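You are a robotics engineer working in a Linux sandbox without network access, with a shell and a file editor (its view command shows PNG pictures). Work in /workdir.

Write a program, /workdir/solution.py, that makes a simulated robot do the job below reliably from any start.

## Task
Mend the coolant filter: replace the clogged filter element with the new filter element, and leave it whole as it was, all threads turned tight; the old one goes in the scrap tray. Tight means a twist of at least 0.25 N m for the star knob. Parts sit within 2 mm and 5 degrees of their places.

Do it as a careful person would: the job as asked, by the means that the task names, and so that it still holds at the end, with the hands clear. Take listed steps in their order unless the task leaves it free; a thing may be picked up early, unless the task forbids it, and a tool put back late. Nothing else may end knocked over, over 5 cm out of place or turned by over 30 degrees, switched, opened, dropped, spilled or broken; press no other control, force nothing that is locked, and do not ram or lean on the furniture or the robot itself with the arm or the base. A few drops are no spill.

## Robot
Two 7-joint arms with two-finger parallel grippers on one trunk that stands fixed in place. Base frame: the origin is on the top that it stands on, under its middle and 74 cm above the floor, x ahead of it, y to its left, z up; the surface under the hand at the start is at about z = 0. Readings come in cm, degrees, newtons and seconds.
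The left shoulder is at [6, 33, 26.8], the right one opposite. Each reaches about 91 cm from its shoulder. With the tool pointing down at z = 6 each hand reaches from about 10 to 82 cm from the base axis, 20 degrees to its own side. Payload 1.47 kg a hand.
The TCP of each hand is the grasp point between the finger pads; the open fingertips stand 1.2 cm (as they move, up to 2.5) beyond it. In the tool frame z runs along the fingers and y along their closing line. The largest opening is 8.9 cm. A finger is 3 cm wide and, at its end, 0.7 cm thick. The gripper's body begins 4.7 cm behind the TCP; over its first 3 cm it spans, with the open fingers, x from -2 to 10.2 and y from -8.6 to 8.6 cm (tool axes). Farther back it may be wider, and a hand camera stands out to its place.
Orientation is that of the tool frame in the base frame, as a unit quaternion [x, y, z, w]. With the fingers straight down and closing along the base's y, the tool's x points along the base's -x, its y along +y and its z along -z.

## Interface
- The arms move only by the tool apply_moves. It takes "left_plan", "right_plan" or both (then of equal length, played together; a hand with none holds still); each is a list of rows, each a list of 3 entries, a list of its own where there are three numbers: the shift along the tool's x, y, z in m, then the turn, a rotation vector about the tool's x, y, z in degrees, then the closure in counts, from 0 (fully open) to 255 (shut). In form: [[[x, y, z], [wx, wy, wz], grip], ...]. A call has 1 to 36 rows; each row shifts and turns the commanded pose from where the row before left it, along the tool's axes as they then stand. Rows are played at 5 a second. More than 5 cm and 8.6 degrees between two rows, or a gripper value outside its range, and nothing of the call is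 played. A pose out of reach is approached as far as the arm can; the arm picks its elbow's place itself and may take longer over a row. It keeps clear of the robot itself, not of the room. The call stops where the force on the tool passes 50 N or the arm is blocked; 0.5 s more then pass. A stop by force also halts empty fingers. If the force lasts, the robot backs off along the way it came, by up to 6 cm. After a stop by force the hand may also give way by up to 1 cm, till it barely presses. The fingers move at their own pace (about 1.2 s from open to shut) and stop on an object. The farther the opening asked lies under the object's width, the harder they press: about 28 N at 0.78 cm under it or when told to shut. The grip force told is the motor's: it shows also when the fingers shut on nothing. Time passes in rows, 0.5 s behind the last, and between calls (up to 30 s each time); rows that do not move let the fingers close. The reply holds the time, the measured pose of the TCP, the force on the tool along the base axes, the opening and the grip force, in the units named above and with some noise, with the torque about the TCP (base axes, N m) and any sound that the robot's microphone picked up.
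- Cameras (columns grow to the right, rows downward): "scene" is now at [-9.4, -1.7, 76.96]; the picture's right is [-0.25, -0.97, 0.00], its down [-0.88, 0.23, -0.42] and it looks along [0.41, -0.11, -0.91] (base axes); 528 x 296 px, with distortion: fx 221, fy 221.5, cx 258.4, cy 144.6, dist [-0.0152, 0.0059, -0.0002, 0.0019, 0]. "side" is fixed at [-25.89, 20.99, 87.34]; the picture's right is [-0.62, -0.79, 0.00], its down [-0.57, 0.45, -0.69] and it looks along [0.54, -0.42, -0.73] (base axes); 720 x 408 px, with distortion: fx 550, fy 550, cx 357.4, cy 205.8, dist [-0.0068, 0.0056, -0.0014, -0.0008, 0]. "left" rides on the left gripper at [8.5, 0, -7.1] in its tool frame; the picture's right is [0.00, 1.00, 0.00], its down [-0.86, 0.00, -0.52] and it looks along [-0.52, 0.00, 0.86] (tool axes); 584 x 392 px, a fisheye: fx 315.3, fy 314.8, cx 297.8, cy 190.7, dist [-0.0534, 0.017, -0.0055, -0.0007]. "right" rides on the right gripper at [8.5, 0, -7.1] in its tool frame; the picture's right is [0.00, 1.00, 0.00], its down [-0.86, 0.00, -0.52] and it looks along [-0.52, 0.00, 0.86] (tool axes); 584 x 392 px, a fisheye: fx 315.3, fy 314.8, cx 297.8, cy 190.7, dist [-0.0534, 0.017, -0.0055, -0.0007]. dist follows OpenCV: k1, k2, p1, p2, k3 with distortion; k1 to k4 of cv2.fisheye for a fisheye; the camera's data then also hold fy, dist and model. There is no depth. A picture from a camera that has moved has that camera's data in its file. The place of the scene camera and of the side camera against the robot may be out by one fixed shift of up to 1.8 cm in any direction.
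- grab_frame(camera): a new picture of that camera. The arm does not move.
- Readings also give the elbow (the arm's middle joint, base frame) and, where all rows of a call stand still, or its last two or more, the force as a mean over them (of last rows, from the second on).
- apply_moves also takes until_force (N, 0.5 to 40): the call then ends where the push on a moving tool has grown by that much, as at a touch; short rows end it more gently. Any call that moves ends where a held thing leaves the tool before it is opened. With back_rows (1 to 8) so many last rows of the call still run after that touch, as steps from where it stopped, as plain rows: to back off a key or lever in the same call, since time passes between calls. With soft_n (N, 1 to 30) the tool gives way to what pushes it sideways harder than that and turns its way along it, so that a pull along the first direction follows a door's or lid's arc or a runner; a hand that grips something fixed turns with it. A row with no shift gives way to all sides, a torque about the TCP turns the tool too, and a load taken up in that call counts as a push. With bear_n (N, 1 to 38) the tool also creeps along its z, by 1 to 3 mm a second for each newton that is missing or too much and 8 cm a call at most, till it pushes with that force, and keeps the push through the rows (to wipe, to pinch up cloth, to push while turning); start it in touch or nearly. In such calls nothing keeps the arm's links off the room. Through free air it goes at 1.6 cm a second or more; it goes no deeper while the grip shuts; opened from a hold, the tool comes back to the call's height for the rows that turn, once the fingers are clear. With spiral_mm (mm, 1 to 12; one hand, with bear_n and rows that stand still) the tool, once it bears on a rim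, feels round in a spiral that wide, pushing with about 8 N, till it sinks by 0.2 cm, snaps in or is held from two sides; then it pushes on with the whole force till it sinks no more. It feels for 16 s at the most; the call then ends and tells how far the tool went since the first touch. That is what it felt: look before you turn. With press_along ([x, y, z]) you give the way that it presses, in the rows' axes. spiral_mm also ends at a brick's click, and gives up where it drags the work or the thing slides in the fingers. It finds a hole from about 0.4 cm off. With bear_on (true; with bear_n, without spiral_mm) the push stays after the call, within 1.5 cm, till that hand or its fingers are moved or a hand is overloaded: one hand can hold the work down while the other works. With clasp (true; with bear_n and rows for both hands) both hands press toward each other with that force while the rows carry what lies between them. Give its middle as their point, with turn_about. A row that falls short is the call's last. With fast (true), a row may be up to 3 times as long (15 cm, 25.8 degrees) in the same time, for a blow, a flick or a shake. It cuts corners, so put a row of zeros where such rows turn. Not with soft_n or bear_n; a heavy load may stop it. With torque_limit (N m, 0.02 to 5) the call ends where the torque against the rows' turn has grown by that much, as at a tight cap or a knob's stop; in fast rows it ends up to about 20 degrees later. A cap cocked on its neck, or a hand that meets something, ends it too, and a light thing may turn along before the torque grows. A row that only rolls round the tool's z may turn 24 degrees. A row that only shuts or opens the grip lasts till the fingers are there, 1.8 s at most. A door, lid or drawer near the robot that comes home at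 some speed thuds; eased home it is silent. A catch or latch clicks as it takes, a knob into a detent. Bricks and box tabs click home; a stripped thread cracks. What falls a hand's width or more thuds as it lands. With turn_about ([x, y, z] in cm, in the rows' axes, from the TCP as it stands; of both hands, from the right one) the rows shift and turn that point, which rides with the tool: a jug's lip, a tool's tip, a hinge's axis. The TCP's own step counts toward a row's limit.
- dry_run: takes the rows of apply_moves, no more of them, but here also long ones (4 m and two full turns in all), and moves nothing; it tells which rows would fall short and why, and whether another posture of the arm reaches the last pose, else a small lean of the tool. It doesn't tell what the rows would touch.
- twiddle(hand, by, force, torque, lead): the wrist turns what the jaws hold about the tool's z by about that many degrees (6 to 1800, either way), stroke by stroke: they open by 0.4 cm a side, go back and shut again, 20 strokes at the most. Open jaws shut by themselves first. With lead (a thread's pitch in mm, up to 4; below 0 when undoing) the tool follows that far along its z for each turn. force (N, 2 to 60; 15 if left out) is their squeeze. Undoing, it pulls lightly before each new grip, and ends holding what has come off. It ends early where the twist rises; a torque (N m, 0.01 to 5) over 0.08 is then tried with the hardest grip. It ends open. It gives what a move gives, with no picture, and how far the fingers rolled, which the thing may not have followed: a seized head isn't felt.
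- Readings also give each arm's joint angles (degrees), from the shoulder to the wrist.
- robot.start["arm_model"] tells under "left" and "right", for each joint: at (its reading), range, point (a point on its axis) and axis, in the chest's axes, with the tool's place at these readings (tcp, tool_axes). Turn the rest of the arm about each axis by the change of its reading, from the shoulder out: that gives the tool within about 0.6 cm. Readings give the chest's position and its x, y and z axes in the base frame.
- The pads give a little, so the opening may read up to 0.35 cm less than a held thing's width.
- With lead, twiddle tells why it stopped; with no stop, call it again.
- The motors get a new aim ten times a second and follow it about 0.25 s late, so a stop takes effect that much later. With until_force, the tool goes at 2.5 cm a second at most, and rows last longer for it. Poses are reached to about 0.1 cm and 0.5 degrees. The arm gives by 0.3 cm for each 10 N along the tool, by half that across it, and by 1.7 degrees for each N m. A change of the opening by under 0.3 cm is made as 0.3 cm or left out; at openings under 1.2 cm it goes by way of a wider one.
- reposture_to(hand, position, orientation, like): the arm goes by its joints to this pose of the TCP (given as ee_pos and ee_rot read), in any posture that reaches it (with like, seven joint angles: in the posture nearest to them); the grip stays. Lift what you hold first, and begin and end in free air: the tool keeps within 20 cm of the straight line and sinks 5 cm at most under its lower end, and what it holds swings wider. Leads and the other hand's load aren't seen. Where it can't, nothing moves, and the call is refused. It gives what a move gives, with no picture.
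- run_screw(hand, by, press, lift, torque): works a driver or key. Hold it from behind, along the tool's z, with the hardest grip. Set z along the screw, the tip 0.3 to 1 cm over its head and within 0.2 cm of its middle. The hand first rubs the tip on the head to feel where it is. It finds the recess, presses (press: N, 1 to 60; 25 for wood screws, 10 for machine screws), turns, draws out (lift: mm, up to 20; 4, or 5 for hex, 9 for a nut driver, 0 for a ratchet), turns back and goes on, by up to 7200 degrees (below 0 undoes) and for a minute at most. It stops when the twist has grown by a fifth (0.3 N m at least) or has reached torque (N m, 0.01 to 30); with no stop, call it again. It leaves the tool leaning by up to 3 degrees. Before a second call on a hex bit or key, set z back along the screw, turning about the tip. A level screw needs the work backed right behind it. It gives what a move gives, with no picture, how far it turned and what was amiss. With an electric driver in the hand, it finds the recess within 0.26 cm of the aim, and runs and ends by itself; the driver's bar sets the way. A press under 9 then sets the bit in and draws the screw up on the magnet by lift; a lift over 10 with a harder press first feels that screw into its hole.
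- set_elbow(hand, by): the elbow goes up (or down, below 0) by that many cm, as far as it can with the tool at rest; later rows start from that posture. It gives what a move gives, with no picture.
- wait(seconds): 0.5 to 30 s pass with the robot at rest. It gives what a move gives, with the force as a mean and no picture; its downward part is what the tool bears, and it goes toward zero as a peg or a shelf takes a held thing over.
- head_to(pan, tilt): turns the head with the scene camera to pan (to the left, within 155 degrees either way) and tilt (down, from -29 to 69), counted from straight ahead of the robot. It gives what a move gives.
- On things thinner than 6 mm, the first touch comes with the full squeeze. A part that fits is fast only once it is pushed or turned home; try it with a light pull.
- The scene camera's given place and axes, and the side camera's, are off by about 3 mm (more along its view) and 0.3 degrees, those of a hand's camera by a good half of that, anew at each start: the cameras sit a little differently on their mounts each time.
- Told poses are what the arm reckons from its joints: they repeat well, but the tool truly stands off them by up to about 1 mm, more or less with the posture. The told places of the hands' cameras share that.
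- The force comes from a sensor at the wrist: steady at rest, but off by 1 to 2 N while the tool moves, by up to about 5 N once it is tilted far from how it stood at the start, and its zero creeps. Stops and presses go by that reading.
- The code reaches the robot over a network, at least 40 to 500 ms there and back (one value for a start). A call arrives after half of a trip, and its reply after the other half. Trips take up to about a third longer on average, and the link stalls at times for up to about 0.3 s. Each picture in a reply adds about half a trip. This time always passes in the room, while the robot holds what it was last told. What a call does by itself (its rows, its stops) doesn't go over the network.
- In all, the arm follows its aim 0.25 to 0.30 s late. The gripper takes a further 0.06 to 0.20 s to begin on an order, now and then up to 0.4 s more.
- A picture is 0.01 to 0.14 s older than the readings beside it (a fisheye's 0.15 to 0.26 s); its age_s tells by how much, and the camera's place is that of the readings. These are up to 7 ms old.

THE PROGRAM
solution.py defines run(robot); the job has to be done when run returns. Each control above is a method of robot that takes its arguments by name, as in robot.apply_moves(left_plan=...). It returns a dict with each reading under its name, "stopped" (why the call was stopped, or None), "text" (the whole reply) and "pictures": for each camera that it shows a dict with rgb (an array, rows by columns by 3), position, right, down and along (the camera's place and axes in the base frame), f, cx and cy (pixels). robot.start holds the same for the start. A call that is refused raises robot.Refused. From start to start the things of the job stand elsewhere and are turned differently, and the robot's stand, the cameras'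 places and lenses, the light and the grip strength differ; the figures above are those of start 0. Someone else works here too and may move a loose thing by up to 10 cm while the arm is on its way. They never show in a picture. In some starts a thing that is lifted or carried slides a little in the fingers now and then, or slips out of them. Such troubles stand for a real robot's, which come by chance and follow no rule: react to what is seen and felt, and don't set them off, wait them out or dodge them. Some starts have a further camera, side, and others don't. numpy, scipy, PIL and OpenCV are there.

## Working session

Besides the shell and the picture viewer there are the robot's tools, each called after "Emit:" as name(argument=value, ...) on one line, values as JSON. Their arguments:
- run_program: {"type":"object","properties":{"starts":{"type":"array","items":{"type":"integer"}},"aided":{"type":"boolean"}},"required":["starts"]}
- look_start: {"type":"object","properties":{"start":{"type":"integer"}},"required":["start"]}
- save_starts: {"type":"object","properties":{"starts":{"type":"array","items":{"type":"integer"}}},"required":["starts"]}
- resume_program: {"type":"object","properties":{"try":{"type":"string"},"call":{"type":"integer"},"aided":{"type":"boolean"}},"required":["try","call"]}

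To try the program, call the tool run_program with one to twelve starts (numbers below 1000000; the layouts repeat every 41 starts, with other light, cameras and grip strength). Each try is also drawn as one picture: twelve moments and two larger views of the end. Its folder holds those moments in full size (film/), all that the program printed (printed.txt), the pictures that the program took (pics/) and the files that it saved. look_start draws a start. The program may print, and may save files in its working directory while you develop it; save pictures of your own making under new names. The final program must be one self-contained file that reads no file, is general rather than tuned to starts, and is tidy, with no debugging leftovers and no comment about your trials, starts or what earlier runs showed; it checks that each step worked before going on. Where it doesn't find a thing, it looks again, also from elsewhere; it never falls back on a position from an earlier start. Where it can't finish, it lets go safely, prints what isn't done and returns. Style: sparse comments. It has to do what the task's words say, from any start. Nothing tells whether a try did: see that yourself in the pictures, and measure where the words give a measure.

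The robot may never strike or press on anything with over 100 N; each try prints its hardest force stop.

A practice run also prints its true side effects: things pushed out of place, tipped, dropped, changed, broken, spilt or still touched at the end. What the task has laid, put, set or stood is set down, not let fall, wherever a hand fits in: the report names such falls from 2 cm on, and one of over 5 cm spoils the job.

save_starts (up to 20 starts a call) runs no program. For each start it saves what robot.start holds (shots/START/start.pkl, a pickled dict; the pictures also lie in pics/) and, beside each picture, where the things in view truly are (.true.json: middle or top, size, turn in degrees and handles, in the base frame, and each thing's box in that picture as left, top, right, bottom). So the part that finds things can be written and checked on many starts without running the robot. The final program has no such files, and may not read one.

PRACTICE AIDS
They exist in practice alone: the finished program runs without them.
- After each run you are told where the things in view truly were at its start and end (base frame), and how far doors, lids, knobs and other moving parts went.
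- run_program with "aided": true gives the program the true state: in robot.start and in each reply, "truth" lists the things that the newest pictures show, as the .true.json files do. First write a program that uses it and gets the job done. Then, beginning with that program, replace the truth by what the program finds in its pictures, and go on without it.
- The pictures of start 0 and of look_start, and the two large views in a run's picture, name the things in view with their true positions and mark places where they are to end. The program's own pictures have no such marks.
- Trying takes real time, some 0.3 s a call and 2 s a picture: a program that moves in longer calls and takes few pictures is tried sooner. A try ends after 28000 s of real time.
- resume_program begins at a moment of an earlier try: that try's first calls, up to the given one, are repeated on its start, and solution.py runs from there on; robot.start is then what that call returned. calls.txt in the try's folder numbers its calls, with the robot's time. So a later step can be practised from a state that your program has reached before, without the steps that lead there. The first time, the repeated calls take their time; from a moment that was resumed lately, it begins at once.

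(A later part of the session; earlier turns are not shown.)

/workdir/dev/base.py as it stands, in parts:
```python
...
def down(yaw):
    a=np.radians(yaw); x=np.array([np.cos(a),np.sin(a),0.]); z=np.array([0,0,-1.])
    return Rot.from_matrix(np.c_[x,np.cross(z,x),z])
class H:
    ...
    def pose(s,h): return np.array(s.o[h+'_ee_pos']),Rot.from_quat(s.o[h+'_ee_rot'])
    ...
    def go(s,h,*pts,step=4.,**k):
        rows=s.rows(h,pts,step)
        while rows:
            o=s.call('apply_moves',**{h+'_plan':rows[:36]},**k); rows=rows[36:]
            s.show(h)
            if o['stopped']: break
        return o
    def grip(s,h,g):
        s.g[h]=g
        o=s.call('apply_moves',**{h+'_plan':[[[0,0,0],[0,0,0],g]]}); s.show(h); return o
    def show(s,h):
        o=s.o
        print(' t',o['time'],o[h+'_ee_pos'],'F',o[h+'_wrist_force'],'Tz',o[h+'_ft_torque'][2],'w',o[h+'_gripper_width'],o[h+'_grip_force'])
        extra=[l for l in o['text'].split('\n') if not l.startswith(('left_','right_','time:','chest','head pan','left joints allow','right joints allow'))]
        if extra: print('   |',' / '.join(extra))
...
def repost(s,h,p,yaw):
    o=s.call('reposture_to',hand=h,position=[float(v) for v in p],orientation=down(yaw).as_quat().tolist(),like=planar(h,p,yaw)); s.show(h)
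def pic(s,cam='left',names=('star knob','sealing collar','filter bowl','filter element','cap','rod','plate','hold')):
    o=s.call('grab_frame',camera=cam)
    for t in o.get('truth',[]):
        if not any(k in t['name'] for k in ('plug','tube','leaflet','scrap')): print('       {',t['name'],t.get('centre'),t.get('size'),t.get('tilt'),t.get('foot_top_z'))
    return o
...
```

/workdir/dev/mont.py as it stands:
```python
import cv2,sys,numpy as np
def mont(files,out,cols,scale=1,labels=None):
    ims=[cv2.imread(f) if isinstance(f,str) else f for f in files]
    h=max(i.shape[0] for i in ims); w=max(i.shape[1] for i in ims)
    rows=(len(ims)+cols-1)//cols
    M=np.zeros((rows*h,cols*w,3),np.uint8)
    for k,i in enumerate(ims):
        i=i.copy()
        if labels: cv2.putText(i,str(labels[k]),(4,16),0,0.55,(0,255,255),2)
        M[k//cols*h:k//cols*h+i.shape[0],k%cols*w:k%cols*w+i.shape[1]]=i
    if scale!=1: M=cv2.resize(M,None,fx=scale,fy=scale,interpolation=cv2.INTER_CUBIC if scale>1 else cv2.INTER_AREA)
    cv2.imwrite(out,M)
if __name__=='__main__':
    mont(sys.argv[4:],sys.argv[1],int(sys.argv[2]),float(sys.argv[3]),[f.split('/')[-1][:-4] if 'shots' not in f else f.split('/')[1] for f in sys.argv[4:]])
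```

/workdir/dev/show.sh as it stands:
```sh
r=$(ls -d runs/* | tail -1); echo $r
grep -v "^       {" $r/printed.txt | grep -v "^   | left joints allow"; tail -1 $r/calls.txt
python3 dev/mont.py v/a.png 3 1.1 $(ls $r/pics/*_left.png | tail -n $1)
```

View /workdir/v/a.png

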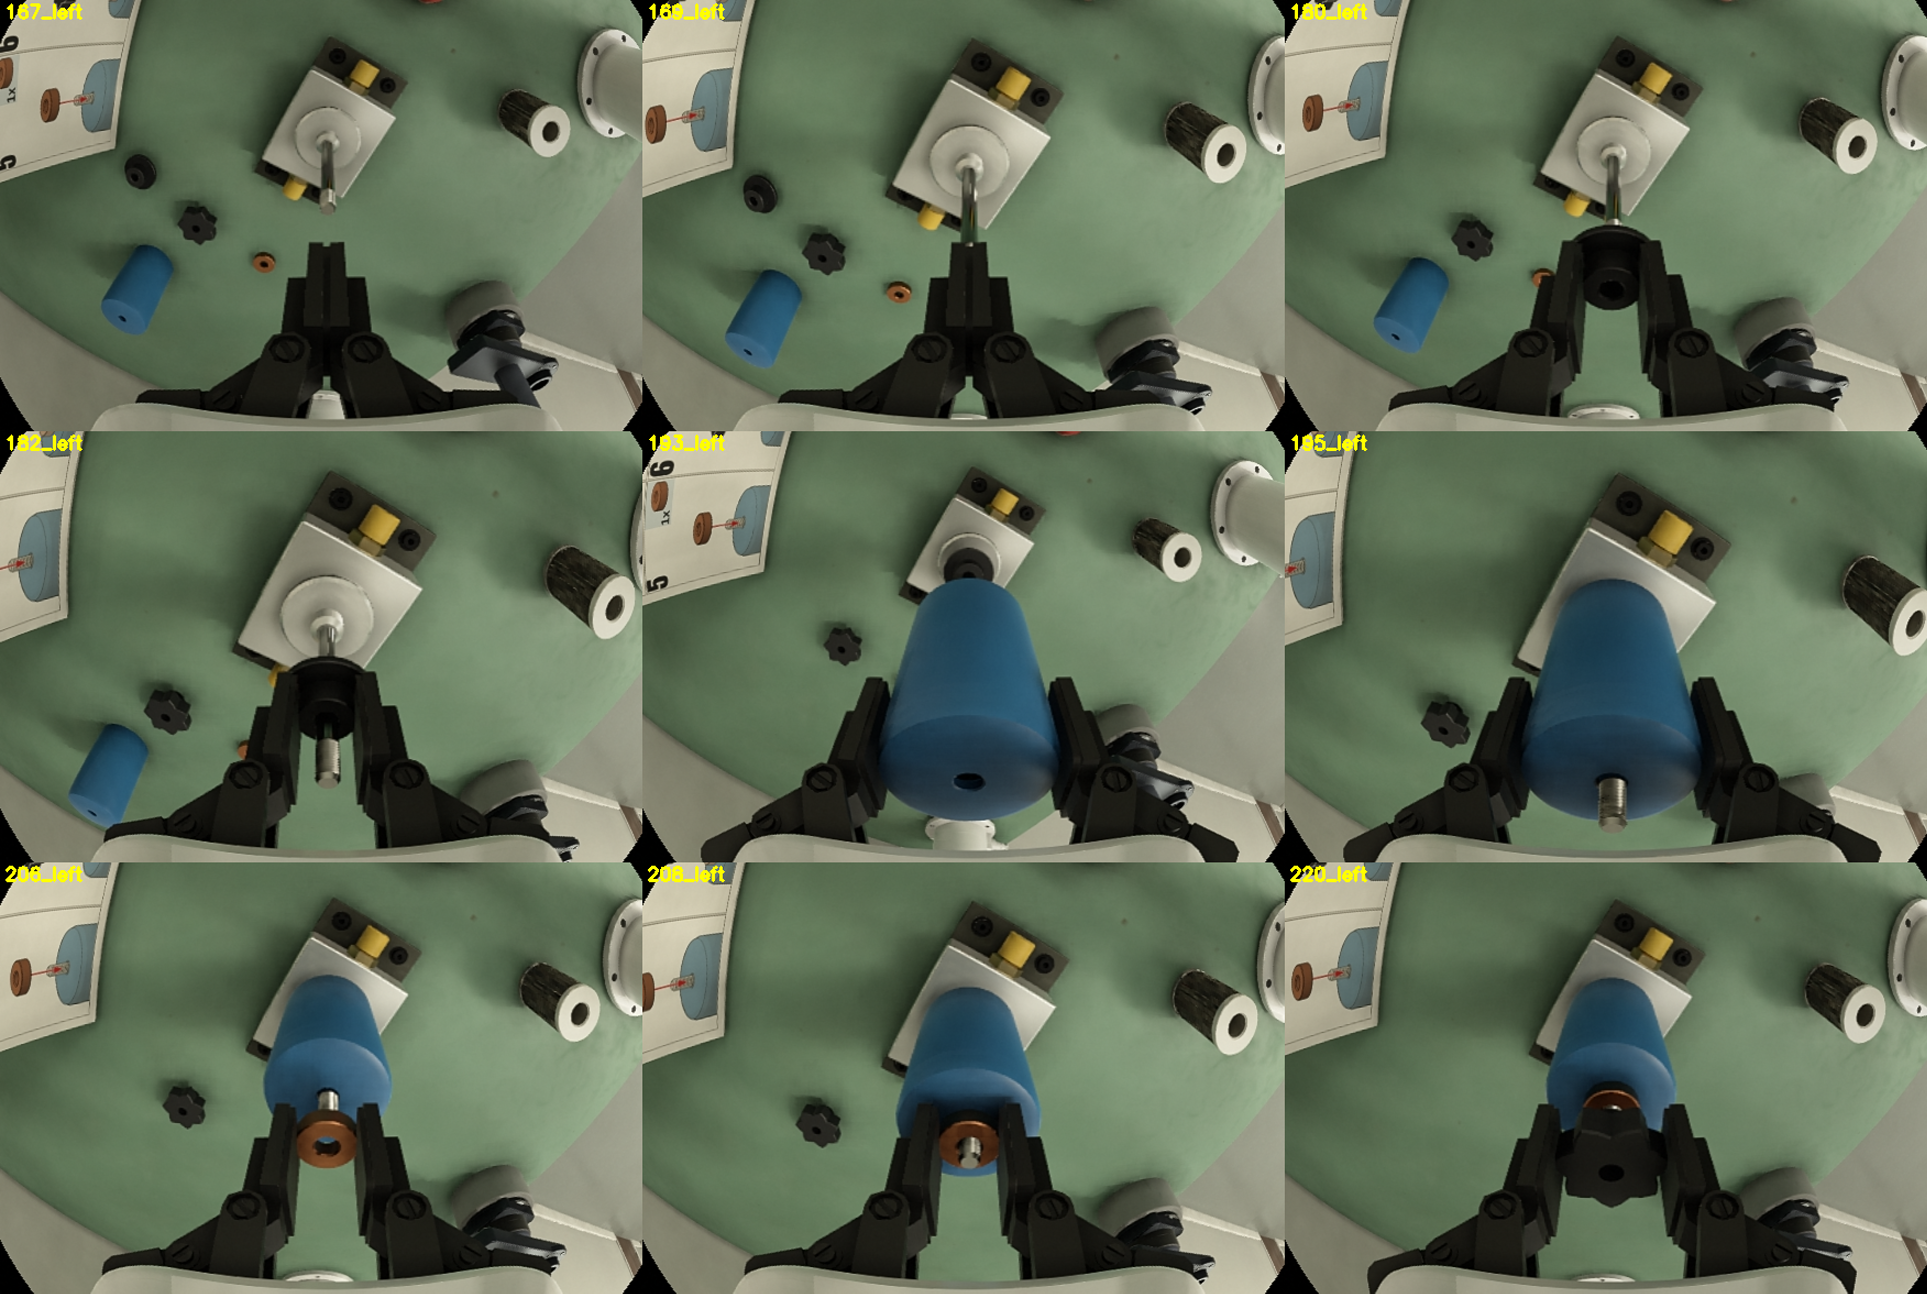

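```bash
cd /workdir; tail -1 runs/009*/calls.txt; cat > dev/t1.py <<'E'
Z=[0,0,0]
def run(robot):
    h=H(robot)
    def call(rows,**k):
        o=h.call('apply_moves',left_plan=rows,**k); h.show('left'); print('      yaw',round(np.degrees(np.arctan2(*h.pose('left')[1].apply([1,0,0])[1::-1])),1),o['left_ft_torque'],[ (t['centre'],t['yaw'],t['tilt']) for t in o['truth'] if 'knob' in t['name']]); return o
    S=360/7*5; n=11
    call([[Z,[0,0,-S/n/2],255]]*n)
    call([[Z,[0,0,S/n],255]]*n,bear_n=5,torque_limit=0.2)
    call([[Z,Z,255]]*2)
    call([[[0,0,-0.003],Z,255]]+[[Z,Z,255]]*2)
    call([[[0,0,0.003],Z,255]])
    for k in range(10):
        call([[Z,Z,105]]*3+[[Z,[0,0,-S/n],105]]*n+[[Z,Z,105]]+[[Z,Z,255]]*3)
        o=call([[[0,0,0.00125*S/360/n],[0,0,S/n],255]]*n,torque_limit=0.2)
        if o['stopped']: break
    h.pic()
    for lim in (0.3,0.4,0.5):
        call([[Z,[0,0,2],255]]*20,torque_limit=lim)
        call([[Z,Z,255]]*3)
    h.pic()
E
cat dev/base.py dev/t1.py > solution.py
```

```text
191 386.8 s grab_frame
```

Emit:
resume_program(try="runs/009_start1", call=191, aided=true)

```text
start 1: the program ran to its end; ended at 474 s after 29 calls; force stops 0; side effects: filter knob is still touched; picture: runs/010_start1/film.png
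truly, at the start (base frame, cm): new filter element middle [15.2, -21.6, 3.2], turned -31.0 degrees; filter bowl middle [29.5, -10.5, 8.1], turned -90.0 degrees; sealing collar middle [29.5, -10.5, 13.2], turned -90.0 degrees; star knob middle [29.5, -10.5, 14.8], turned -90.0 degrees; filter scrap top [32.8, -31.0, 0.4], turned -97.0 degrees; white air tube middle [38.5, -52.3, 0.4]; scrap tray middle [32.8, -31.0, 1.5], turned -97.0 degrees; white plug middle [24.1, -52.5, 0.6], turned -90.0 degrees; red air tube middle [38.5, -57.8, 0.4]; leaflet middle [60.8, -18.1, 13.3], turned -80.0 degrees; red plug middle [24.1, -58.0, 0.6], turned -90.0 degrees; white plug middle [52.9, -52.5, 0.6], turned -90.0 degrees; yellow air tube middle [38.5, -63.3, 0.4]
truly, at the end (base frame, cm): new filter element middle [15.2, -21.6, 3.2], turned -31.0 degrees; element retainer middle [29.5, -10.5, 6.3], turned -77.0 degrees; filter bowl middle [29.5, -10.5, 8.1], turned -90.0 degrees; sealing collar middle [29.5, -10.5, 13.2], turned -84.0 degrees; star knob middle [29.5, -10.5, 14.8], turned -89.0 degrees; clogged filter element middle [32.8, -31.0, 3.6], turned -90.0 degrees; filter scrap top [32.8, -31.1, 0.4], turned -96.0 degrees; scrap tray middle [32.8, -31.1, 1.5], turned -96.0 degrees; leaflet middle [60.8, -18.1, 13.3], turned -80.0 degrees; yellow plug middle [24.1, -63.5, 0.6], turned -90.0 degrees; red plug middle [24.1, -58.0, 0.6], turned -90.0 degrees
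5, 14.8], -66.0, 0)]
> grab_f {'camera': 'left'} 
       { new filter element [15.2, -21.6, 3.2] [4.4, 4.4, 6.4] 0 [0.0, 6.4]
       { element retainer [29.5, -10.5, 6.3] [3.8, 3.8, 2.0] 1 [5.3, 7.3]
       { filter bowl [29.5, -10.5, 8.1] [5.8, 5.8, 9.4] 0 [3.4, 12.8]
       { sealing collar [29.5, -10.5, 13.2] [2.4, 2.4, 0.8] 0 [12.8, 13.6]
       { star knob [29.5, -10.5, 14.8] [3.9, 3.8, 2.5] 0 [13.6, 16.1]
       { clogged filter element [32.8, -31.0, 3.6] [4.4, 4.4, 6.4] 0 [0.4, 6.8]
> apply_ {'torque_limit': 0.3} stopped in row 3 (left hand): the torque grew by the amount asked; the t 464.7 [29.43, -10.44, 16.15] F [0.4, 0.9, 0.0] Tz -0.23 w 3.76 28.2
   | stopped in row 3 (left hand): the torque grew by the amount asked; the commanded pose is now the measured one
      yaw -68.0 [-0.08, 0.06, -0.23] [([29.5, -10.5, 14.8], -68.0, 0)]
> apply_   t 465.9 [29.43, -10.44, 16.15] F [0.4, 0.7, -0.1] Tz -0.06 w 3.76 27.9
      yaw -67.6 [-0.09, 0.09, -0.06] [([29.5, -10.5, 14.8], -68.0, 0)]
> apply_ {'torque_limit': 0.4} stopped in row 8 (left hand): the torque grew by the amount asked; the t 468.8 [29.43, -10.44, 16.15] F [1.0, 1.0, 0.2] Tz -0.25 w 3.76 27.8
   | stopped in row 8 (left hand): the torque grew by the amount asked; the commanded pose is now the measured one
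      yaw -80.2 [-0.1, 0.09, -0.25] [([29.5, -10.5, 14.8], -80.0, 0)]
> apply_   t 470.0 [29.43, -10.44, 16.15] F [0.6, 0.7, -0.1] Tz -0.05 w 3.76 27.7
      yaw -79.7 [-0.11, 0.11, -0.05] [([29.5, -10.5, 14.8], -80.0, 0)]
> apply_ {'torque_limit': 0.5} stopped in row 7 (left hand): the torque grew by the amount asked; the t 473.1 [29.43, -10.44, 16.15] F [1.2, 0.7, 0.1] Tz -0.24 w 3.76 28.6
   | stopped in row 7 (left hand): the torque grew by the amount asked; the commanded pose is now the measured one
      yaw -89.0 [-0.05, 0.07, -0.24] [([29.5, -10.5, 14.8], -89.0, 0)]
> apply_   t 474.2 [29.43, -10.44, 16.15] F [0.8, 0.4, 0.1] Tz -0.09 w 3.76 27.3
      yaw -88.7 [-0.03, 0.07, -0.09] [([29.5, -10.5, 14.8], -89.0, 0)]
> grab_f {'camera': 'left'} 
       { new filter element [15.2, -21.6, 3.2] [4.4, 4.4, 6.4] 0 [0.0, 6.4]
       { element retainer [29.5, -10.5, 6.3] [3.8, 3.8, 2.0] 1 [5.3, 7.3]
       { filter bowl [29.5, -10.5, 8.1] [5.8, 5.8, 9.4] 0 [3.4, 12.8]
       { sealing collar [29.5, -10.5, 13.2] [2.4, 2.4, 0.8] 0 [12.8, 13.6]
       { star knob [29.5, -10.5, 14.8] [3.9, 3.8, 2.5] 0 [13.6, 16.1]
       { clogged filter element [32.8, -31.0, 3.6] [4.4, 4.4, 6.4] 0 [0.4, 6.8]
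```

```bash
cd /workdir; sh dev/show.sh 2 | grep -v -E "grab_f" | cut -c1-260
```

```text
runs/010_start1
> apply_   t 389.6 [29.5, -10.27, 17.27] F [-2.9, 4.6, 2.3] Tz -0.42 w 3.8 28.0
      yaw 68.2 [-0.01, 0.18, -0.42] [([29.5, -10.5, 15.6], -33.0, 0)]
> apply_ {'bear_n': 5, 'torque_limit': 0.2}  t 392.8 [29.23, -10.43, 17.2] F [-7.5, 4.8, 6.4] Tz 0.06 w 3.8 28.0
      yaw 171.9 [0.08, 0.23, 0.06] [([29.5, -10.5, 15.5], 71.0, 0)]
> apply_   t 393.8 [29.23, -10.43, 17.2] F [-7.6, 5.1, 6.5] Tz 0.06 w 3.8 28.5
      yaw 171.9 [0.07, 0.21, 0.06] [([29.5, -10.5, 15.5], 71.0, 0)]
> apply_   t 395.0 [29.23, -10.43, 17.2] F [-5.8, 1.7, 0.6] Tz 0.03 w 3.8 27.9
      yaw 171.7 [-0.03, 0.21, 0.03] [([29.5, -10.5, 15.5], 70.0, 0)]
> apply_   t 395.8 [29.23, -10.43, 17.2] F [-7.3, 4.5, 6.3] Tz 0.05 w 3.8 28.0
      yaw 171.9 [0.05, 0.27, 0.05] [([29.5, -10.5, 15.5], 70.0, 0)]
> apply_   t 401.8 [29.4, -10.46, 16.99] F [-2.2, 2.1, 1.0] Tz 0.03 w 3.8 27.4
      yaw 68.7 [-0.08, -0.01, 0.03] [([29.5, -10.5, 15.5], 70.0, 0)]
> apply_ {'torque_limit': 0.2}  t 404.5 [29.4, -10.45, 16.91] F [-3.0, 0.4, 1.5] Tz 0.03 w 3.8 26.4
      yaw 171.3 [-0.01, 0.25, 0.03] [([29.5, -10.5, 15.4], 173.0, 0)]
> apply_   t 410.0 [29.44, -10.4, 16.91] F [-2.2, 2.6, 1.4] Tz 0.02 w 3.8 27.3
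      yaw 68.5 [-0.09, 0.09, 0.02] [([29.5, -10.5, 15.4], 173.0, 0)]
> apply_ {'torque_limit': 0.2}  t 412.7 [29.36, -10.45, 16.81] F [-4.0, -1.4, 0.1] Tz 0.01 w 3.8 27.9
      yaw 171.1 [0.14, 0.14, 0.01] [([29.5, -10.5, 15.3], -85.0, 0)]
> apply_   t 418.7 [29.41, -10.45, 16.79] F [-1.8, 2.2, 1.3] Tz 0.0 w 3.8 27.8
      yaw 68.7 [-0.09, 0.07, 0.0] [([29.5, -10.5, 15.3], -85.0, 0)]
> apply_ {'torque_limit': 0.2}  t 421.5 [29.42, -10.43, 16.7] F [-2.2, 0.1, 1.3] Tz 0.05 w 3.8 27.4
      yaw 171.1 [0.07, 0.28, 0.05] [([29.5, -10.5, 15.2], 18.0, 0)]
> apply_   t 426.9 [29.45, -10.4, 16.69] F [-2.4, 2.5, 0.7] Tz 0.0 w 3.76 28.0
      yaw 68.7 [-0.12, 0.02, 0.0] [([29.5, -10.5, 15.2], 17.0, 0)]
> apply_ {'torque_limit': 0.2}  t 429.7 [29.41, -10.45, 16.6] F [-3.7, 0.6, 0.4] Tz 0.06 w 3.76 27.8
      yaw 171.1 [0.11, 0.04, 0.06] [([29.5, -10.5, 15.2], 120.0, 0)]
> apply_   t 436.0 [29.46, -10.4, 16.61] F [-2.7, 2.9, 1.4] Tz 0.03 w 3.8 27.8
      yaw 68.8 [-0.06, 0.15, 0.03] [([29.5, -10.5, 15.2], 120.0, 0)]
> apply_ {'torque_limit': 0.2}  t 438.7 [29.36, -10.43, 16.52] F [-4.1, 1.6, 3.8] Tz 0.04 w 3.8 27.9
      yaw 171.2 [0.04, 0.25, 0.04] [([29.5, -10.5, 15.1], -138.0, 0)]
> apply_   t 444.7 [29.42, -10.42, 16.48] F [-2.1, 2.9, 1.3] Tz 0.02 w 3.8 27.5
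      yaw 68.7 [-0.14, 0.06, 0.02] [([29.5, -10.5, 15.1], -137.0, 0)]
> apply_ {'torque_limit': 0.2}  t 447.5 [29.41, -10.43, 16.36] F [-1.9, -0.6, 0.1] Tz 0.05 w 3.8 28.2
      yaw 171.3 [0.18, -0.01, 0.05] [([29.5, -10.5, 15.0], -35.0, 0)]
> apply_   t 453.1 [29.44, -10.41, 16.34] F [-3.3, 3.4, 1.6] Tz 0.01 w 3.76 28.0
      yaw 68.7 [-0.08, 0.08, 0.01] [([29.5, -10.5, 15.0], -34.0, 0)]
> apply_ {'torque_limit': 0.2}  t 455.8 [29.4, -10.44, 16.26] F [-2.9, 0.4, 0.0] Tz 0.05 w 3.76 27.8
      yaw 171.2 [-0.08, 0.08, 0.05] [([29.5, -10.5, 14.9], 68.0, 0)]
> apply_   t 461.5 [29.43, -10.44, 16.2] F [-1.9, 2.2, 1.3] Tz 0.01 w 3.76 28.1
      yaw 68.7 [-0.07, 0.1, 0.01] [([29.5, -10.5, 14.9], 69.0, 0)]
> apply_ {'torque_limit': 0.2} stopped in row 7 (left hand): the torque grew by the amount asked; the t 463.5 [29.43, -10.44, 16.16] F [-0.1, 1.5, 0.2] Tz -0.18 w 3.76 27.5
   | stopped in row 7 (left hand): the torque grew by the amount asked; the commanded pose is now the measured one
      yaw -65.9 [-0.05, 0.05, -0.18] [([29.5, -10.5, 14.8], -66.0, 0)]
> apply_ {'torque_limit': 0.3} stopped in row 3 (left hand): the torque grew by the amount asked; the t 464.7 [29.43, -10.44, 16.15] F [0.4, 0.9, 0.0] Tz -0.23 w 3.76 28.2
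   | stopped in row 3 (left hand): the torque grew by the amount asked; the commanded pose is now the measured one
      yaw -68.0 [-0.08, 0.06, -0.23] [([29.5, -10.5, 14.8], -68.0, 0)]
> apply_   t 465.9 [29.43, -10.44, 16.15] F [0.4, 0.7, -0.1] Tz -0.06 w 3.76 27.9
      yaw -67.6 [-0.09, 0.09, -0.06] [([29.5, -10.5, 14.8], -68.0, 0)]
> apply_ {'torque_limit': 0.4} stopped in row 8 (left hand): the torque grew by the amount asked; the t 468.8 [29.43, -10.44, 16.15] F [1.0, 1.0, 0.2] Tz -0.25 w 3.76 27.8
   | stopped in row 8 (left hand): the torque grew by the amount asked; the commanded pose is now the measured one
      yaw -80.2 [-0.1, 0.09, -0.25] [([29.5, -10.5, 14.8], -80.0, 0)]
> apply_   t 470.0 [29.43, -10.44, 16.15] F [0.6, 0.7, -0.1] Tz -0.05 w 3.76 27.7
      yaw -79.7 [-0.11, 0.11, -0.05] [([29.5, -10.5, 14.8], -80.0, 0)]
> apply_ {'torque_limit': 0.5} stopped in row 7 (left hand): the torque grew by the amount asked; the t 473.1 [29.43, -10.44, 16.15] F [1.2, 0.7, 0.1] Tz -0.24 w 3.76 28.6
   | stopped in row 7 (left hand): the torque grew by the amount asked; the commanded pose is now the measured one
      yaw -89.0 [-0.05, 0.07, -0.24] [([29.5, -10.5, 14.8], -89.0, 0)]
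> apply_   t 474.2 [29.43, -10.44, 16.15] F [0.8, 0.4, 0.1] Tz -0.09 w 3.76 27.3
      yaw -88.7 [-0.03, 0.07, -0.09] [([29.5, -10.5, 14.8], -89.0, 0)]
```

```bash
cd /workdir; cat > dev/t1.py <<'E'
Z=[0,0,0]
def run(robot):
    h=H(robot)
    def dr(hand,pts):
        rows=h.rows(hand,pts,500,500)
        return robot.dry_run(**{hand+'_plan':rows})['text']
    import re
    def edge(hand,c,th,yaw,z,d0=22,d1=5):
        u=np.array([np.cos(np.radians(th)),np.sin(np.radians(th))]); c=np.array(c)
        ds=np.arange(d0,d1,-0.75)
        p,R=h.pose(hand); y0=np.degrees(np.arctan2(*R.apply([1,0,0])[1::-1]))
        pts=[(p,down((y0+yaw)/2)),([*(c+u*d0),26],down(yaw))]+[([*(c+u*d),z],down(yaw)) for d in ds]
        t=dr(hand,pts)
        m=re.search(r'\(row (\d+): ([^;]*);',t)
        print(hand,c,'dir',th,'yaw',yaw,'z',z,'->',(ds[int(m[1])-3] if int(m[1])>2 else 'early',m[2], t.split(';')[-1][:90]) if m else t)
    h.repost('right',[6-40*.707,-33-40*.707,40],-135)
    print(h.o['right_joint angles'])
    h.pic('scene')
    h.repost('left',[29,-10,30],-40)
    h.grip('left',70)
    for th in (0,30,60,90,115):
        for yaw in sorted({min(th,60),0}):
            edge('left',[6,-33],th,yaw,6.5)
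    for th,yaw,z in ((0,0,6.5),(0,0,11),(0,-60,11),(0,-90,11),(0,-90,17),(0,-120,17),(0,-180,17),(-30,-30,6.5),(-60,-60,6.5),(-60,-90,6.5),(-75,-90,6.5),(-90,-90,6.5)):
        edge('left',[0,0],th,yaw,z)
    for th,yaw in ((-10,-10),(0,0),(-10,80)):
        h.repost('left',[40,20,30],-20) if th==-10 and yaw==-10 else None
        edge('left',[6,33],th,yaw,6.9,28,12)
    h.repost('right',[40,-25,30],20)
    h.grip('right',70)
    for th,yaw,z in ((0,0,6.5),(-30,-30,6.5),(-60,-30,6.5),(-60,0,6.5),(-75,-30,6.5),(-90,0,6.5),(-90,-60,6.5)):
        edge('right',[0,0],th,yaw,z,14,4)
    for th,yaw in ((30,30),(90,90),(90,0)):
        edge('right',[6,-33],th,yaw,6.5,23,10)
E
cat dev/base.py dev/t1.py > solution.py
```

```text
(no output)
```

Emit:
run_program(starts=[1])

```text
start 1: the program ran to its end; ended at 17 s after 41 calls; force stops 0; side effects: none; picture: runs/011_start1/film.png
truly, at the start (base frame, cm): new filter element middle [15.2, -21.6, 3.2], turned -31.0 degrees; filter bowl middle [29.5, -10.5, 8.1], turned -90.0 degrees; sealing collar middle [29.5, -10.5, 13.2], turned -90.0 degrees; star knob middle [29.5, -10.5, 14.8], turned -90.0 degrees; filter scrap top [32.8, -31.0, 0.4], turned -97.0 degrees; white air tube middle [38.5, -52.3, 0.4]; scrap tray middle [32.8, -31.0, 1.5], turned -97.0 degrees; white plug middle [24.1, -52.5, 0.6], turned -90.0 degrees; red air tube middle [38.5, -57.8, 0.4]; leaflet middle [60.8, -18.1, 13.3], turned -80.0 degrees; red plug middle [24.1, -58.0, 0.6], turned -90.0 degrees; white plug middle [52.9, -52.5, 0.6], turned -90.0 degrees; yellow air tube middle [38.5, -63.3, 0.4]
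truly, at the end (base frame, cm): new filter element middle [15.2, -21.6, 3.2], turned -31.0 degrees; filter bowl middle [29.5, -10.5, 8.1], turned -90.0 degrees; sealing collar middle [29.5, -10.5, 13.2], turned -90.0 degrees; star knob middle [29.5, -10.5, 14.8], turned -90.0 degrees; filter scrap top [32.8, -31.0, 0.4], turned -97.0 degrees; leaflet middle [60.8, -18.1, 13.3], turned -80.0 degrees; scrap tray middle [32.8, -31.0, 1.5], turned -97.0 degrees; white air tube middle [38.5, -52.3, 0.4]; white plug middle [52.9, -52.5, 0.6], turned -90.0 degrees; white plug middle [24.1, -52.5, 0.6], turned -90.0 degrees; red air tube middle [38.5, -57.8, 0.4]
e other arm', ' it does with the tool turned by [15.0, 0.0, 0.0] degrees about the base axes)')
> repost {'position': [40.0, 20.0, 30.0]}  t 11.9 [40.07, 19.89, 29.98] F [-0.2, 0.1, -0.3] Tz 0.0 w 6.47 0.1
left [ 6 33] dir -10 yaw -10 z 6.9 -> (np.float64(15.25), 'joint 2, 4 at its end (1 is at the shoulder)', ' it does with the tool turned by [-9.0, 12.0, 0.0] degrees about the base axes)')
left [ 6 33] dir 0 yaw 0 z 6.9 -> (np.float64(15.25), 'joint 2, 4 at its end (1 is at the shoulder)', ' it does with the tool turned by [-11.0, 11.0, 0.0] degrees about the base axes)')
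left [ 6 33] dir -10 yaw 80 z 6.9 -> (np.float64(15.25), 'joint 2, 4 at its end (1 is at the shoulder)', ' no clear posture reaches the last pose from here)')
> repost {'position': [40.0, -25.0, 30.0]}  t 15.6 [39.96, -24.93, 29.97] F [0.2, 0.1, -0.3] Tz 0.0 w 8.88 0.0
> apply_   t 16.8 [40.01, -24.98, 29.97] F [0.2, 0.2, -0.3] Tz 0.01 w 6.47 0.0
right [0 0] dir 0 yaw 0 z 6.5 -> (np.float64(5.75), "the arm would meet the robot's body", ' no clear posture reaches the last pose from here)')
right [0 0] dir -30 yaw -30 z 6.5 -> (np.float64(5.75), "the arm would meet the robot's body", ' no clear posture reaches the last pose from here)')
right [0 0] dir -60 yaw -30 z 6.5 -> (np.float64(7.25), "the arm would meet the robot's body", ' no clear posture reaches the last pose from here)')
right [0 0] dir -60 yaw 0 z 6.5 -> (np.float64(8.75), "the arm would meet the robot's body", ' no clear posture reaches the last pose from here)')
right [0 0] dir -75 yaw -30 z 6.5 -> (np.float64(8.0), "the arm would meet the robot's body", ' no clear posture reaches the last pose from here)')
right [0 0] dir -90 yaw 0 z 6.5 -> (np.float64(9.5), "the arm would meet the robot's body", ' no clear posture reaches the last pose from here)')
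right [0 0] dir -90 yaw -60 z 6.5 -> (np.float64(7.25), "the arm would meet the robot's body", ' no clear posture reaches the last pose from here)')
right [  6 -33] dir 30 yaw 30 z 6.5 -> (np.float64(15.5), 'joint 2, 4 at its end (1 is at the shoulder)', ' it does with the tool turned by [-7.0, 13.0, 0.0] degrees about the base axes)')
right [  6 -33] dir 90 yaw 90 z 6.5 -> (np.float64(15.5), 'joint 2, 4 at its end (1 is at the shoulder)', ' it does with the tool turned by [-15.0, 0.0, 0.0] degrees about the base axes)')
right [  6 -33] dir 90 yaw 0 z 6.5 -> (np.float64(15.5), 'joint 2, 4 at its end (1 is at the shoulder)', ' no clear posture reaches the last pose from here)')
```

```bash
cd /workdir; r=$(ls -d runs/* | tail -1); cat $r/printed.txt | sed 's/np.float64//' | cut -c1-230; python3 dev/mont.py v/a.png 1 2 $(ls $r/pics/*_scene.png | tail -n 1)
```

```text
> repost {'position': [-22.279999999999998, -61.28, 40.0]}  t 3.7 [-22.29, -61.25, 40.03] F [0.2, -0.2, -0.1] Tz 0.0 w 8.88 0.1
[-128.8, -13.6, -5.4, 102.8, -1.0, 90.8, 1.0]
> grab_f {'camera': 'scene'} 
> repost {'position': [29.0, -10.0, 30.0]}  t 7.4 [28.98, -10.06, 29.95] F [0.2, 0.1, -0.1] Tz 0.0 w 8.88 0.0
> apply_   t 8.6 [28.98, -10.06, 29.96] F [0.2, 0.0, -0.1] Tz 0.0 w 6.47 0.1
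left [  6 -33] dir 0 yaw 0 z 6.5 -> ('early', 'the arm is stretched', ' no clear posture reaches the last pose from here)')
left [  6 -33] dir 30 yaw 0 z 6.5 -> ((13.0), 'the arm would meet the other arm', ' no clear posture reaches the last pose from here)')
left [  6 -33] dir 30 yaw 30 z 6.5 -> ((13.0), 'the arm would meet the other arm', ' no clear posture reaches the last pose from here)')
left [  6 -33] dir 60 yaw 0 z 6.5 -> ((12.25), "the arm would meet the robot's body", ' no clear posture reaches the last pose from here)')
left [  6 -33] dir 60 yaw 60 z 6.5 -> ((11.5), "the arm would meet the robot's body", ' no clear posture reaches the last pose from here)')
left [  6 -33] dir 90 yaw 0 z 6.5 -> ((13.75), "the arm would meet the robot's body", ' no clear posture reaches the last pose from here)')
left [  6 -33] dir 90 yaw 60 z 6.5 -> ((11.5), 'the arm would meet the other arm', ' no clear posture reaches the last pose from here)')
left [  6 -33] dir 115 yaw 0 z 6.5 -> ((13.75), "the arm would meet the robot's body", ' no clear posture reaches the last pose from here)')
left [  6 -33] dir 115 yaw 60 z 6.5 -> ((10.75), 'the arm would meet the other arm', ' no clear posture reaches the last pose from here)')
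left [0 0] dir 0 yaw 0 z 6.5 -> ((5.5), "the arm would meet the robot's body", ' it does with the tool turned by [0.0, 30.0, 0.0] degrees about the base axes)')
left [0 0] dir 0 yaw 0 z 11 -> every row is in reach
left [0 0] dir 0 yaw -60 z 11 -> ((7.0), "the arm would meet the robot's body", ' no clear posture reaches the last pose from here)')
left [0 0] dir 0 yaw -90 z 11 -> ((7.75), "the arm would meet the robot's body", ' no clear posture reaches the last pose from here)')
left [0 0] dir 0 yaw -90 z 17 -> ((5.5), "the arm would meet the robot's body", ' it does with the tool turned by [-11.0, 11.0, 0.0] degrees about the base axes)')
left [0 0] dir 0 yaw -120 z 17 -> every row is in reach
left [0 0] dir 0 yaw -180 z 17 -> ((7.75), "the arm would meet the robot's body", ' it does with the tool turned by [0.0, 15.0, 0.0] degrees about the base axes)')
left [0 0] dir -30 yaw -30 z 6.5 -> ((5.5), "the arm would meet the robot's body", ' it does with the tool turned by [15.0, 26.0, 0.0] degrees about the base axes)')
left [0 0] dir -60 yaw -60 z 6.5 -> ('early', 'the arm would meet the other arm', ' it does with the tool turned by [13.0, 7.0, 0.0] degrees about the base axes)')
left [0 0] dir -60 yaw -90 z 6.5 -> ('early', 'the arm would meet the other arm', ' it does with the tool turned by [0.0, 15.0, 0.0] degrees about the base axes)')
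left [0 0] dir -75 yaw -90 z 6.5 -> ('early', 'the arm would meet the other arm', ' it does with the tool turned by [0.0, 15.0, 0.0] degrees about the base axes)')
left [0 0] dir -90 yaw -90 z 6.5 -> ('early', 'the arm would meet the other arm', ' it does with the tool turned by [15.0, 0.0, 0.0] degrees about the base axes)')
> repost {'position': [40.0, 20.0, 30.0]}  t 11.9 [40.07, 19.89, 29.98] F [-0.2, 0.1, -0.3] Tz 0.0 w 6.47 0.1
left [ 6 33] dir -10 yaw -10 z 6.9 -> ((15.25), 'joint 2, 4 at its end (1 is at the shoulder)', ' it does with the tool turned by [-9.0, 12.0, 0.0] degrees about the base axes)')
left [ 6 33] dir 0 yaw 0 z 6.9 -> ((15.25), 'joint 2, 4 at its end (1 is at the shoulder)', ' it does with the tool turned by [-11.0, 11.0, 0.0] degrees about the base axes)')
left [ 6 33] dir -10 yaw 80 z 6.9 -> ((15.25), 'joint 2, 4 at its end (1 is at the shoulder)', ' no clear posture reaches the last pose from here)')
> repost {'position': [40.0, -25.0, 30.0]}  t 15.6 [39.96, -24.93, 29.97] F [0.2, 0.1, -0.3] Tz 0.0 w 8.88 0.0
> apply_   t 16.8 [40.01, -24.98, 29.97] F [0.2, 0.2, -0.3] Tz 0.01 w 6.47 0.0
right [0 0] dir 0 yaw 0 z 6.5 -> ((5.75), "the arm would meet the robot's body", ' no clear posture reaches the last pose from here)')
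right [0 0] dir -30 yaw -30 z 6.5 -> ((5.75), "the arm would meet the robot's body", ' no clear posture reaches the last pose from here)')
right [0 0] dir -60 yaw -30 z 6.5 -> ((7.25), "the arm would meet the robot's body", ' no clear posture reaches the last pose from here)')
right [0 0] dir -60 yaw 0 z 6.5 -> ((8.75), "the arm would meet the robot's body", ' no clear posture reaches the last pose from here)')
right [0 0] dir -75 yaw -30 z 6.5 -> ((8.0), "the arm would meet the robot's body", ' no clear posture reaches the last pose from here)')
right [0 0] dir -90 yaw 0 z 6.5 -> ((9.5), "the arm would meet the robot's body", ' no clear posture reaches the last pose from here)')
right [0 0] dir -90 yaw -60 z 6.5 -> ((7.25), "the arm would meet the robot's body", ' no clear posture reaches the last pose from here)')
right [  6 -33] dir 30 yaw 30 z 6.5 -> ((15.5), 'joint 2, 4 at its end (1 is at the shoulder)', ' it does with the tool turned by [-7.0, 13.0, 0.0] degrees about the base axes)')
right [  6 -33] dir 90 yaw 90 z 6.5 -> ((15.5), 'joint 2, 4 at its end (1 is at the shoulder)', ' it does with the tool turned by [-15.0, 0.0, 0.0] degrees about the base axes)')
right [  6 -33] dir 90 yaw 0 z 6.5 -> ((15.5), 'joint 2, 4 at its end (1 is at the shoulder)', ' no clear posture reaches the last pose from here)')
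```

View /workdir/v/a.png

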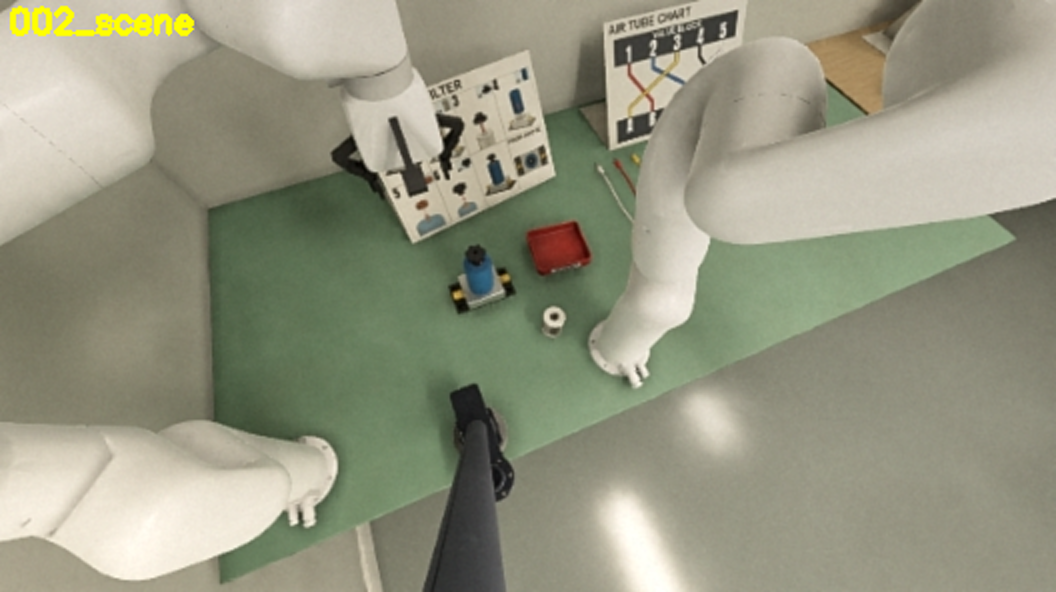

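```bash
cd /workdir; cat > dev/t1.py <<'E'
Z=[0,0,0]
def run(robot):
    h=H(robot); L='left'
    h.g[L]=0
    def T(yaw,t): return down(yaw)*Rot.from_rotvec([0,t,0],degrees=True)
    h.go(L,([33,-16.5,24],None),([40,-2,20],down(-90)))
    h.go(L,([44,-1,16],T(-100,-35)))
    h.pic()
    h.go(L,([36,0,15],T(-60,0)),([36,-2,15],T(-10,-30)),([35,3.9,6.5],T(-10,-42)))
    h.pic()
    h.go(L,([35,3,16],T(-10,-30)),([28,6,14],T(20,-20)),([26.5,5.3,5.5],T(20,-35)))
    h.pic()
    h.go(L,([26.5,5.3,20],T(20,-35)),([44,2,20],T(-90,-10)),([44,3.5,6.5],T(-100,-42)))
    h.pic()
    h.go(L,([44,3.5,22],T(-100,-20)),([30,-8,24],T(-90,-20)),([29.5,-6,15],T(-90,-45)))
    h.pic()
E
cat dev/base.py dev/t1.py > solution.py
```

```text
(no output)
```

Emit:
resume_program(try="runs/008_start1", call=133, aided=true)

```text
start 1: the program ran to its end; ended at 327 s after 11 calls; force stops 0; side effects: none; picture: runs/012_start1/film.png
truly, at the start (base frame, cm): new filter element middle [15.2, -21.6, 3.2], turned -31.0 degrees; filter bowl middle [29.5, -10.5, 8.1], turned -90.0 degrees; sealing collar middle [29.5, -10.5, 13.2], turned -90.0 degrees; star knob middle [29.5, -10.5, 14.8], turned -90.0 degrees; filter scrap top [32.8, -31.0, 0.4], turned -97.0 degrees; white air tube middle [38.5, -52.3, 0.4]; scrap tray middle [32.8, -31.0, 1.5], turned -97.0 degrees; white plug middle [24.1, -52.5, 0.6], turned -90.0 degrees; red air tube middle [38.5, -57.8, 0.4]; leaflet middle [60.8, -18.1, 13.3], turned -80.0 degrees; red plug middle [24.1, -58.0, 0.6], turned -90.0 degrees; white plug middle [52.9, -52.5, 0.6], turned -90.0 degrees; yellow air tube middle [38.5, -63.3, 0.4]
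truly, at the end (base frame, cm): new filter element middle [15.2, -21.6, 3.2], turned -31.0 degrees; element retainer middle [44.0, 2.1, 1.0], turned -89.0 degrees; filter bowl middle [40.0, 14.1, 4.7], turned -90.0 degrees; sealing collar middle [28.0, 5.8, 0.4], turned -82.0 degrees; star knob middle [36.1, 3.9, 1.3], turned -34.0 degrees; clogged filter element middle [32.8, -31.0, 3.6], turned -90.0 degrees; filter scrap top [32.8, -31.1, 0.4], turned -96.0 degrees; scrap tray middle [32.8, -31.1, 1.5], turned -96.0 degrees; leaflet middle [60.8, -18.1, 13.3], turned -80.0 degrees; yellow plug middle [24.1, -63.5, 0.6], turned -90.0 degrees; red plug middle [24.1, -58.0, 0.6], turned -90.0 degrees
  { element retainer [44.0, 2.1, 1.0] [3.8, 3.8, 2.0] 0 [0.0, 2.0]
       { filter bowl [40.0, 14.1, 4.7] [5.8, 5.8, 9.4] 0 [0.0, 9.4]
       { sealing collar [28.0, 5.8, 0.4] [2.4, 2.4, 0.8] 0 [0.0, 0.8]
       { star knob [36.1, 3.9, 1.3] [3.9, 3.8, 2.5] 0 [0.0, 2.5]
       { clogged filter element [32.8, -31.0, 3.6] [4.4, 4.4, 6.4] 0 [0.4, 6.8]
> apply_   t 315.6 [35.0, 3.88, 6.43] F [0.1, 0.8, 0.1] Tz 0.07 w 8.84 0.0
> grab_f {'camera': 'left'} 
       { new filter element [15.2, -21.6, 3.2] [4.4, 4.4, 6.4] 0 [0.0, 6.4]
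       { element retainer [44.0, 2.1, 1.0] [3.8, 3.8, 2.0] 0 [0.0, 2.0]
       { filter bowl [40.0, 14.1, 4.7] [5.8, 5.8, 9.4] 0 [0.0, 9.4]
       { sealing collar [28.0, 5.8, 0.4] [2.4, 2.4, 0.8] 0 [0.0, 0.8]
       { star knob [36.1, 3.9, 1.3] [3.9, 3.8, 2.5] 0 [0.0, 2.5]
       { clogged filter element [32.8, -31.0, 3.6] [4.4, 4.4, 6.4] 0 [0.4, 6.8]
> apply_   t 318.3 [26.56, 5.31, 5.46] F [-0.3, 0.0, 0.3] Tz 0.02 w 8.84 0.0
> grab_f {'camera': 'left'} 
       { new filter element [15.2, -21.6, 3.2] [4.4, 4.4, 6.4] 0 [0.0, 6.4]
       { element retainer [44.0, 2.1, 1.0] [3.8, 3.8, 2.0] 0 [0.0, 2.0]
       { filter bowl [40.0, 14.1, 4.7] [5.8, 5.8, 9.4] 0 [0.0, 9.4]
       { sealing collar [28.0, 5.8, 0.4] [2.4, 2.4, 0.8] 0 [0.0, 0.8]
       { star knob [36.1, 3.9, 1.3] [3.9, 3.8, 2.5] 0 [0.0, 2.5]
       { clogged filter element [32.8, -31.0, 3.6] [4.4, 4.4, 6.4] 0 [0.4, 6.8]
> apply_   t 323.7 [43.93, 3.51, 6.49] F [-0.3, 0.8, -0.3] Tz -0.04 w 8.84 0.0
> grab_f {'camera': 'left'} 
       { new filter element [15.2, -21.6, 3.2] [4.4, 4.4, 6.4] 0 [0.0, 6.4]
       { element retainer [44.0, 2.1, 1.0] [3.8, 3.8, 2.0] 0 [0.0, 2.0]
       { filter bowl [40.0, 14.1, 4.7] [5.8, 5.8, 9.4] 0 [0.0, 9.4]
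       { sealing collar [28.0, 5.8, 0.4] [2.4, 2.4, 0.8] 0 [0.0, 0.8]
       { star knob [36.1, 3.9, 1.3] [3.9, 3.8, 2.5] 0 [0.0, 2.5]
       { clogged filter element [32.8, -31.0, 3.6] [4.4, 4.4, 6.4] 0 [0.4, 6.8]
> apply_   t 327.2 [29.54, -5.92, 15.0] F [-0.1, 0.6, 0.2] Tz -0.01 w 8.84 0.1
> grab_f {'camera': 'left'} 
       { new filter element [15.2, -21.6, 3.2] [4.4, 4.4, 6.4] 0 [0.0, 6.4]
       { element retainer [44.0, 2.1, 1.0] [3.8, 3.8, 2.0] 0 [0.0, 2.0]
       { filter bowl [40.0, 14.1, 4.7] [5.8, 5.8, 9.4] 0 [0.0, 9.4]
       { sealing collar [28.0, 5.8, 0.4] [2.4, 2.4, 0.8] 0 [0.0, 0.8]
       { star knob [36.1, 3.9, 1.3] [3.9, 3.8, 2.5] 0 [0.0, 2.5]
       { clogged filter element [32.8, -31.0, 3.6] [4.4, 4.4, 6.4] 0 [0.4, 6.8]
```

```bash
cd /workdir; sh dev/show.sh 5 | grep -v -E "grab_f" | cut -c1-200
```

```text
runs/012_start1
> apply_   t 309.4 [40.13, -2.11, 20.06] F [0.5, 0.5, 0.1] Tz 0.0 w 8.84 0.0
> apply_   t 311.1 [43.98, -0.95, 15.95] F [0.0, 0.7, 0.0] Tz -0.02 w 8.84 0.1
> apply_   t 315.6 [35.0, 3.88, 6.43] F [0.1, 0.8, 0.1] Tz 0.07 w 8.84 0.0
> apply_   t 318.3 [26.56, 5.31, 5.46] F [-0.3, 0.0, 0.3] Tz 0.02 w 8.84 0.0
> apply_   t 323.7 [43.93, 3.51, 6.49] F [-0.3, 0.8, -0.3] Tz -0.04 w 8.84 0.0
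> apply_   t 327.2 [29.54, -5.92, 15.0] F [-0.1, 0.6, 0.2] Tz -0.01 w 8.84 0.1
```

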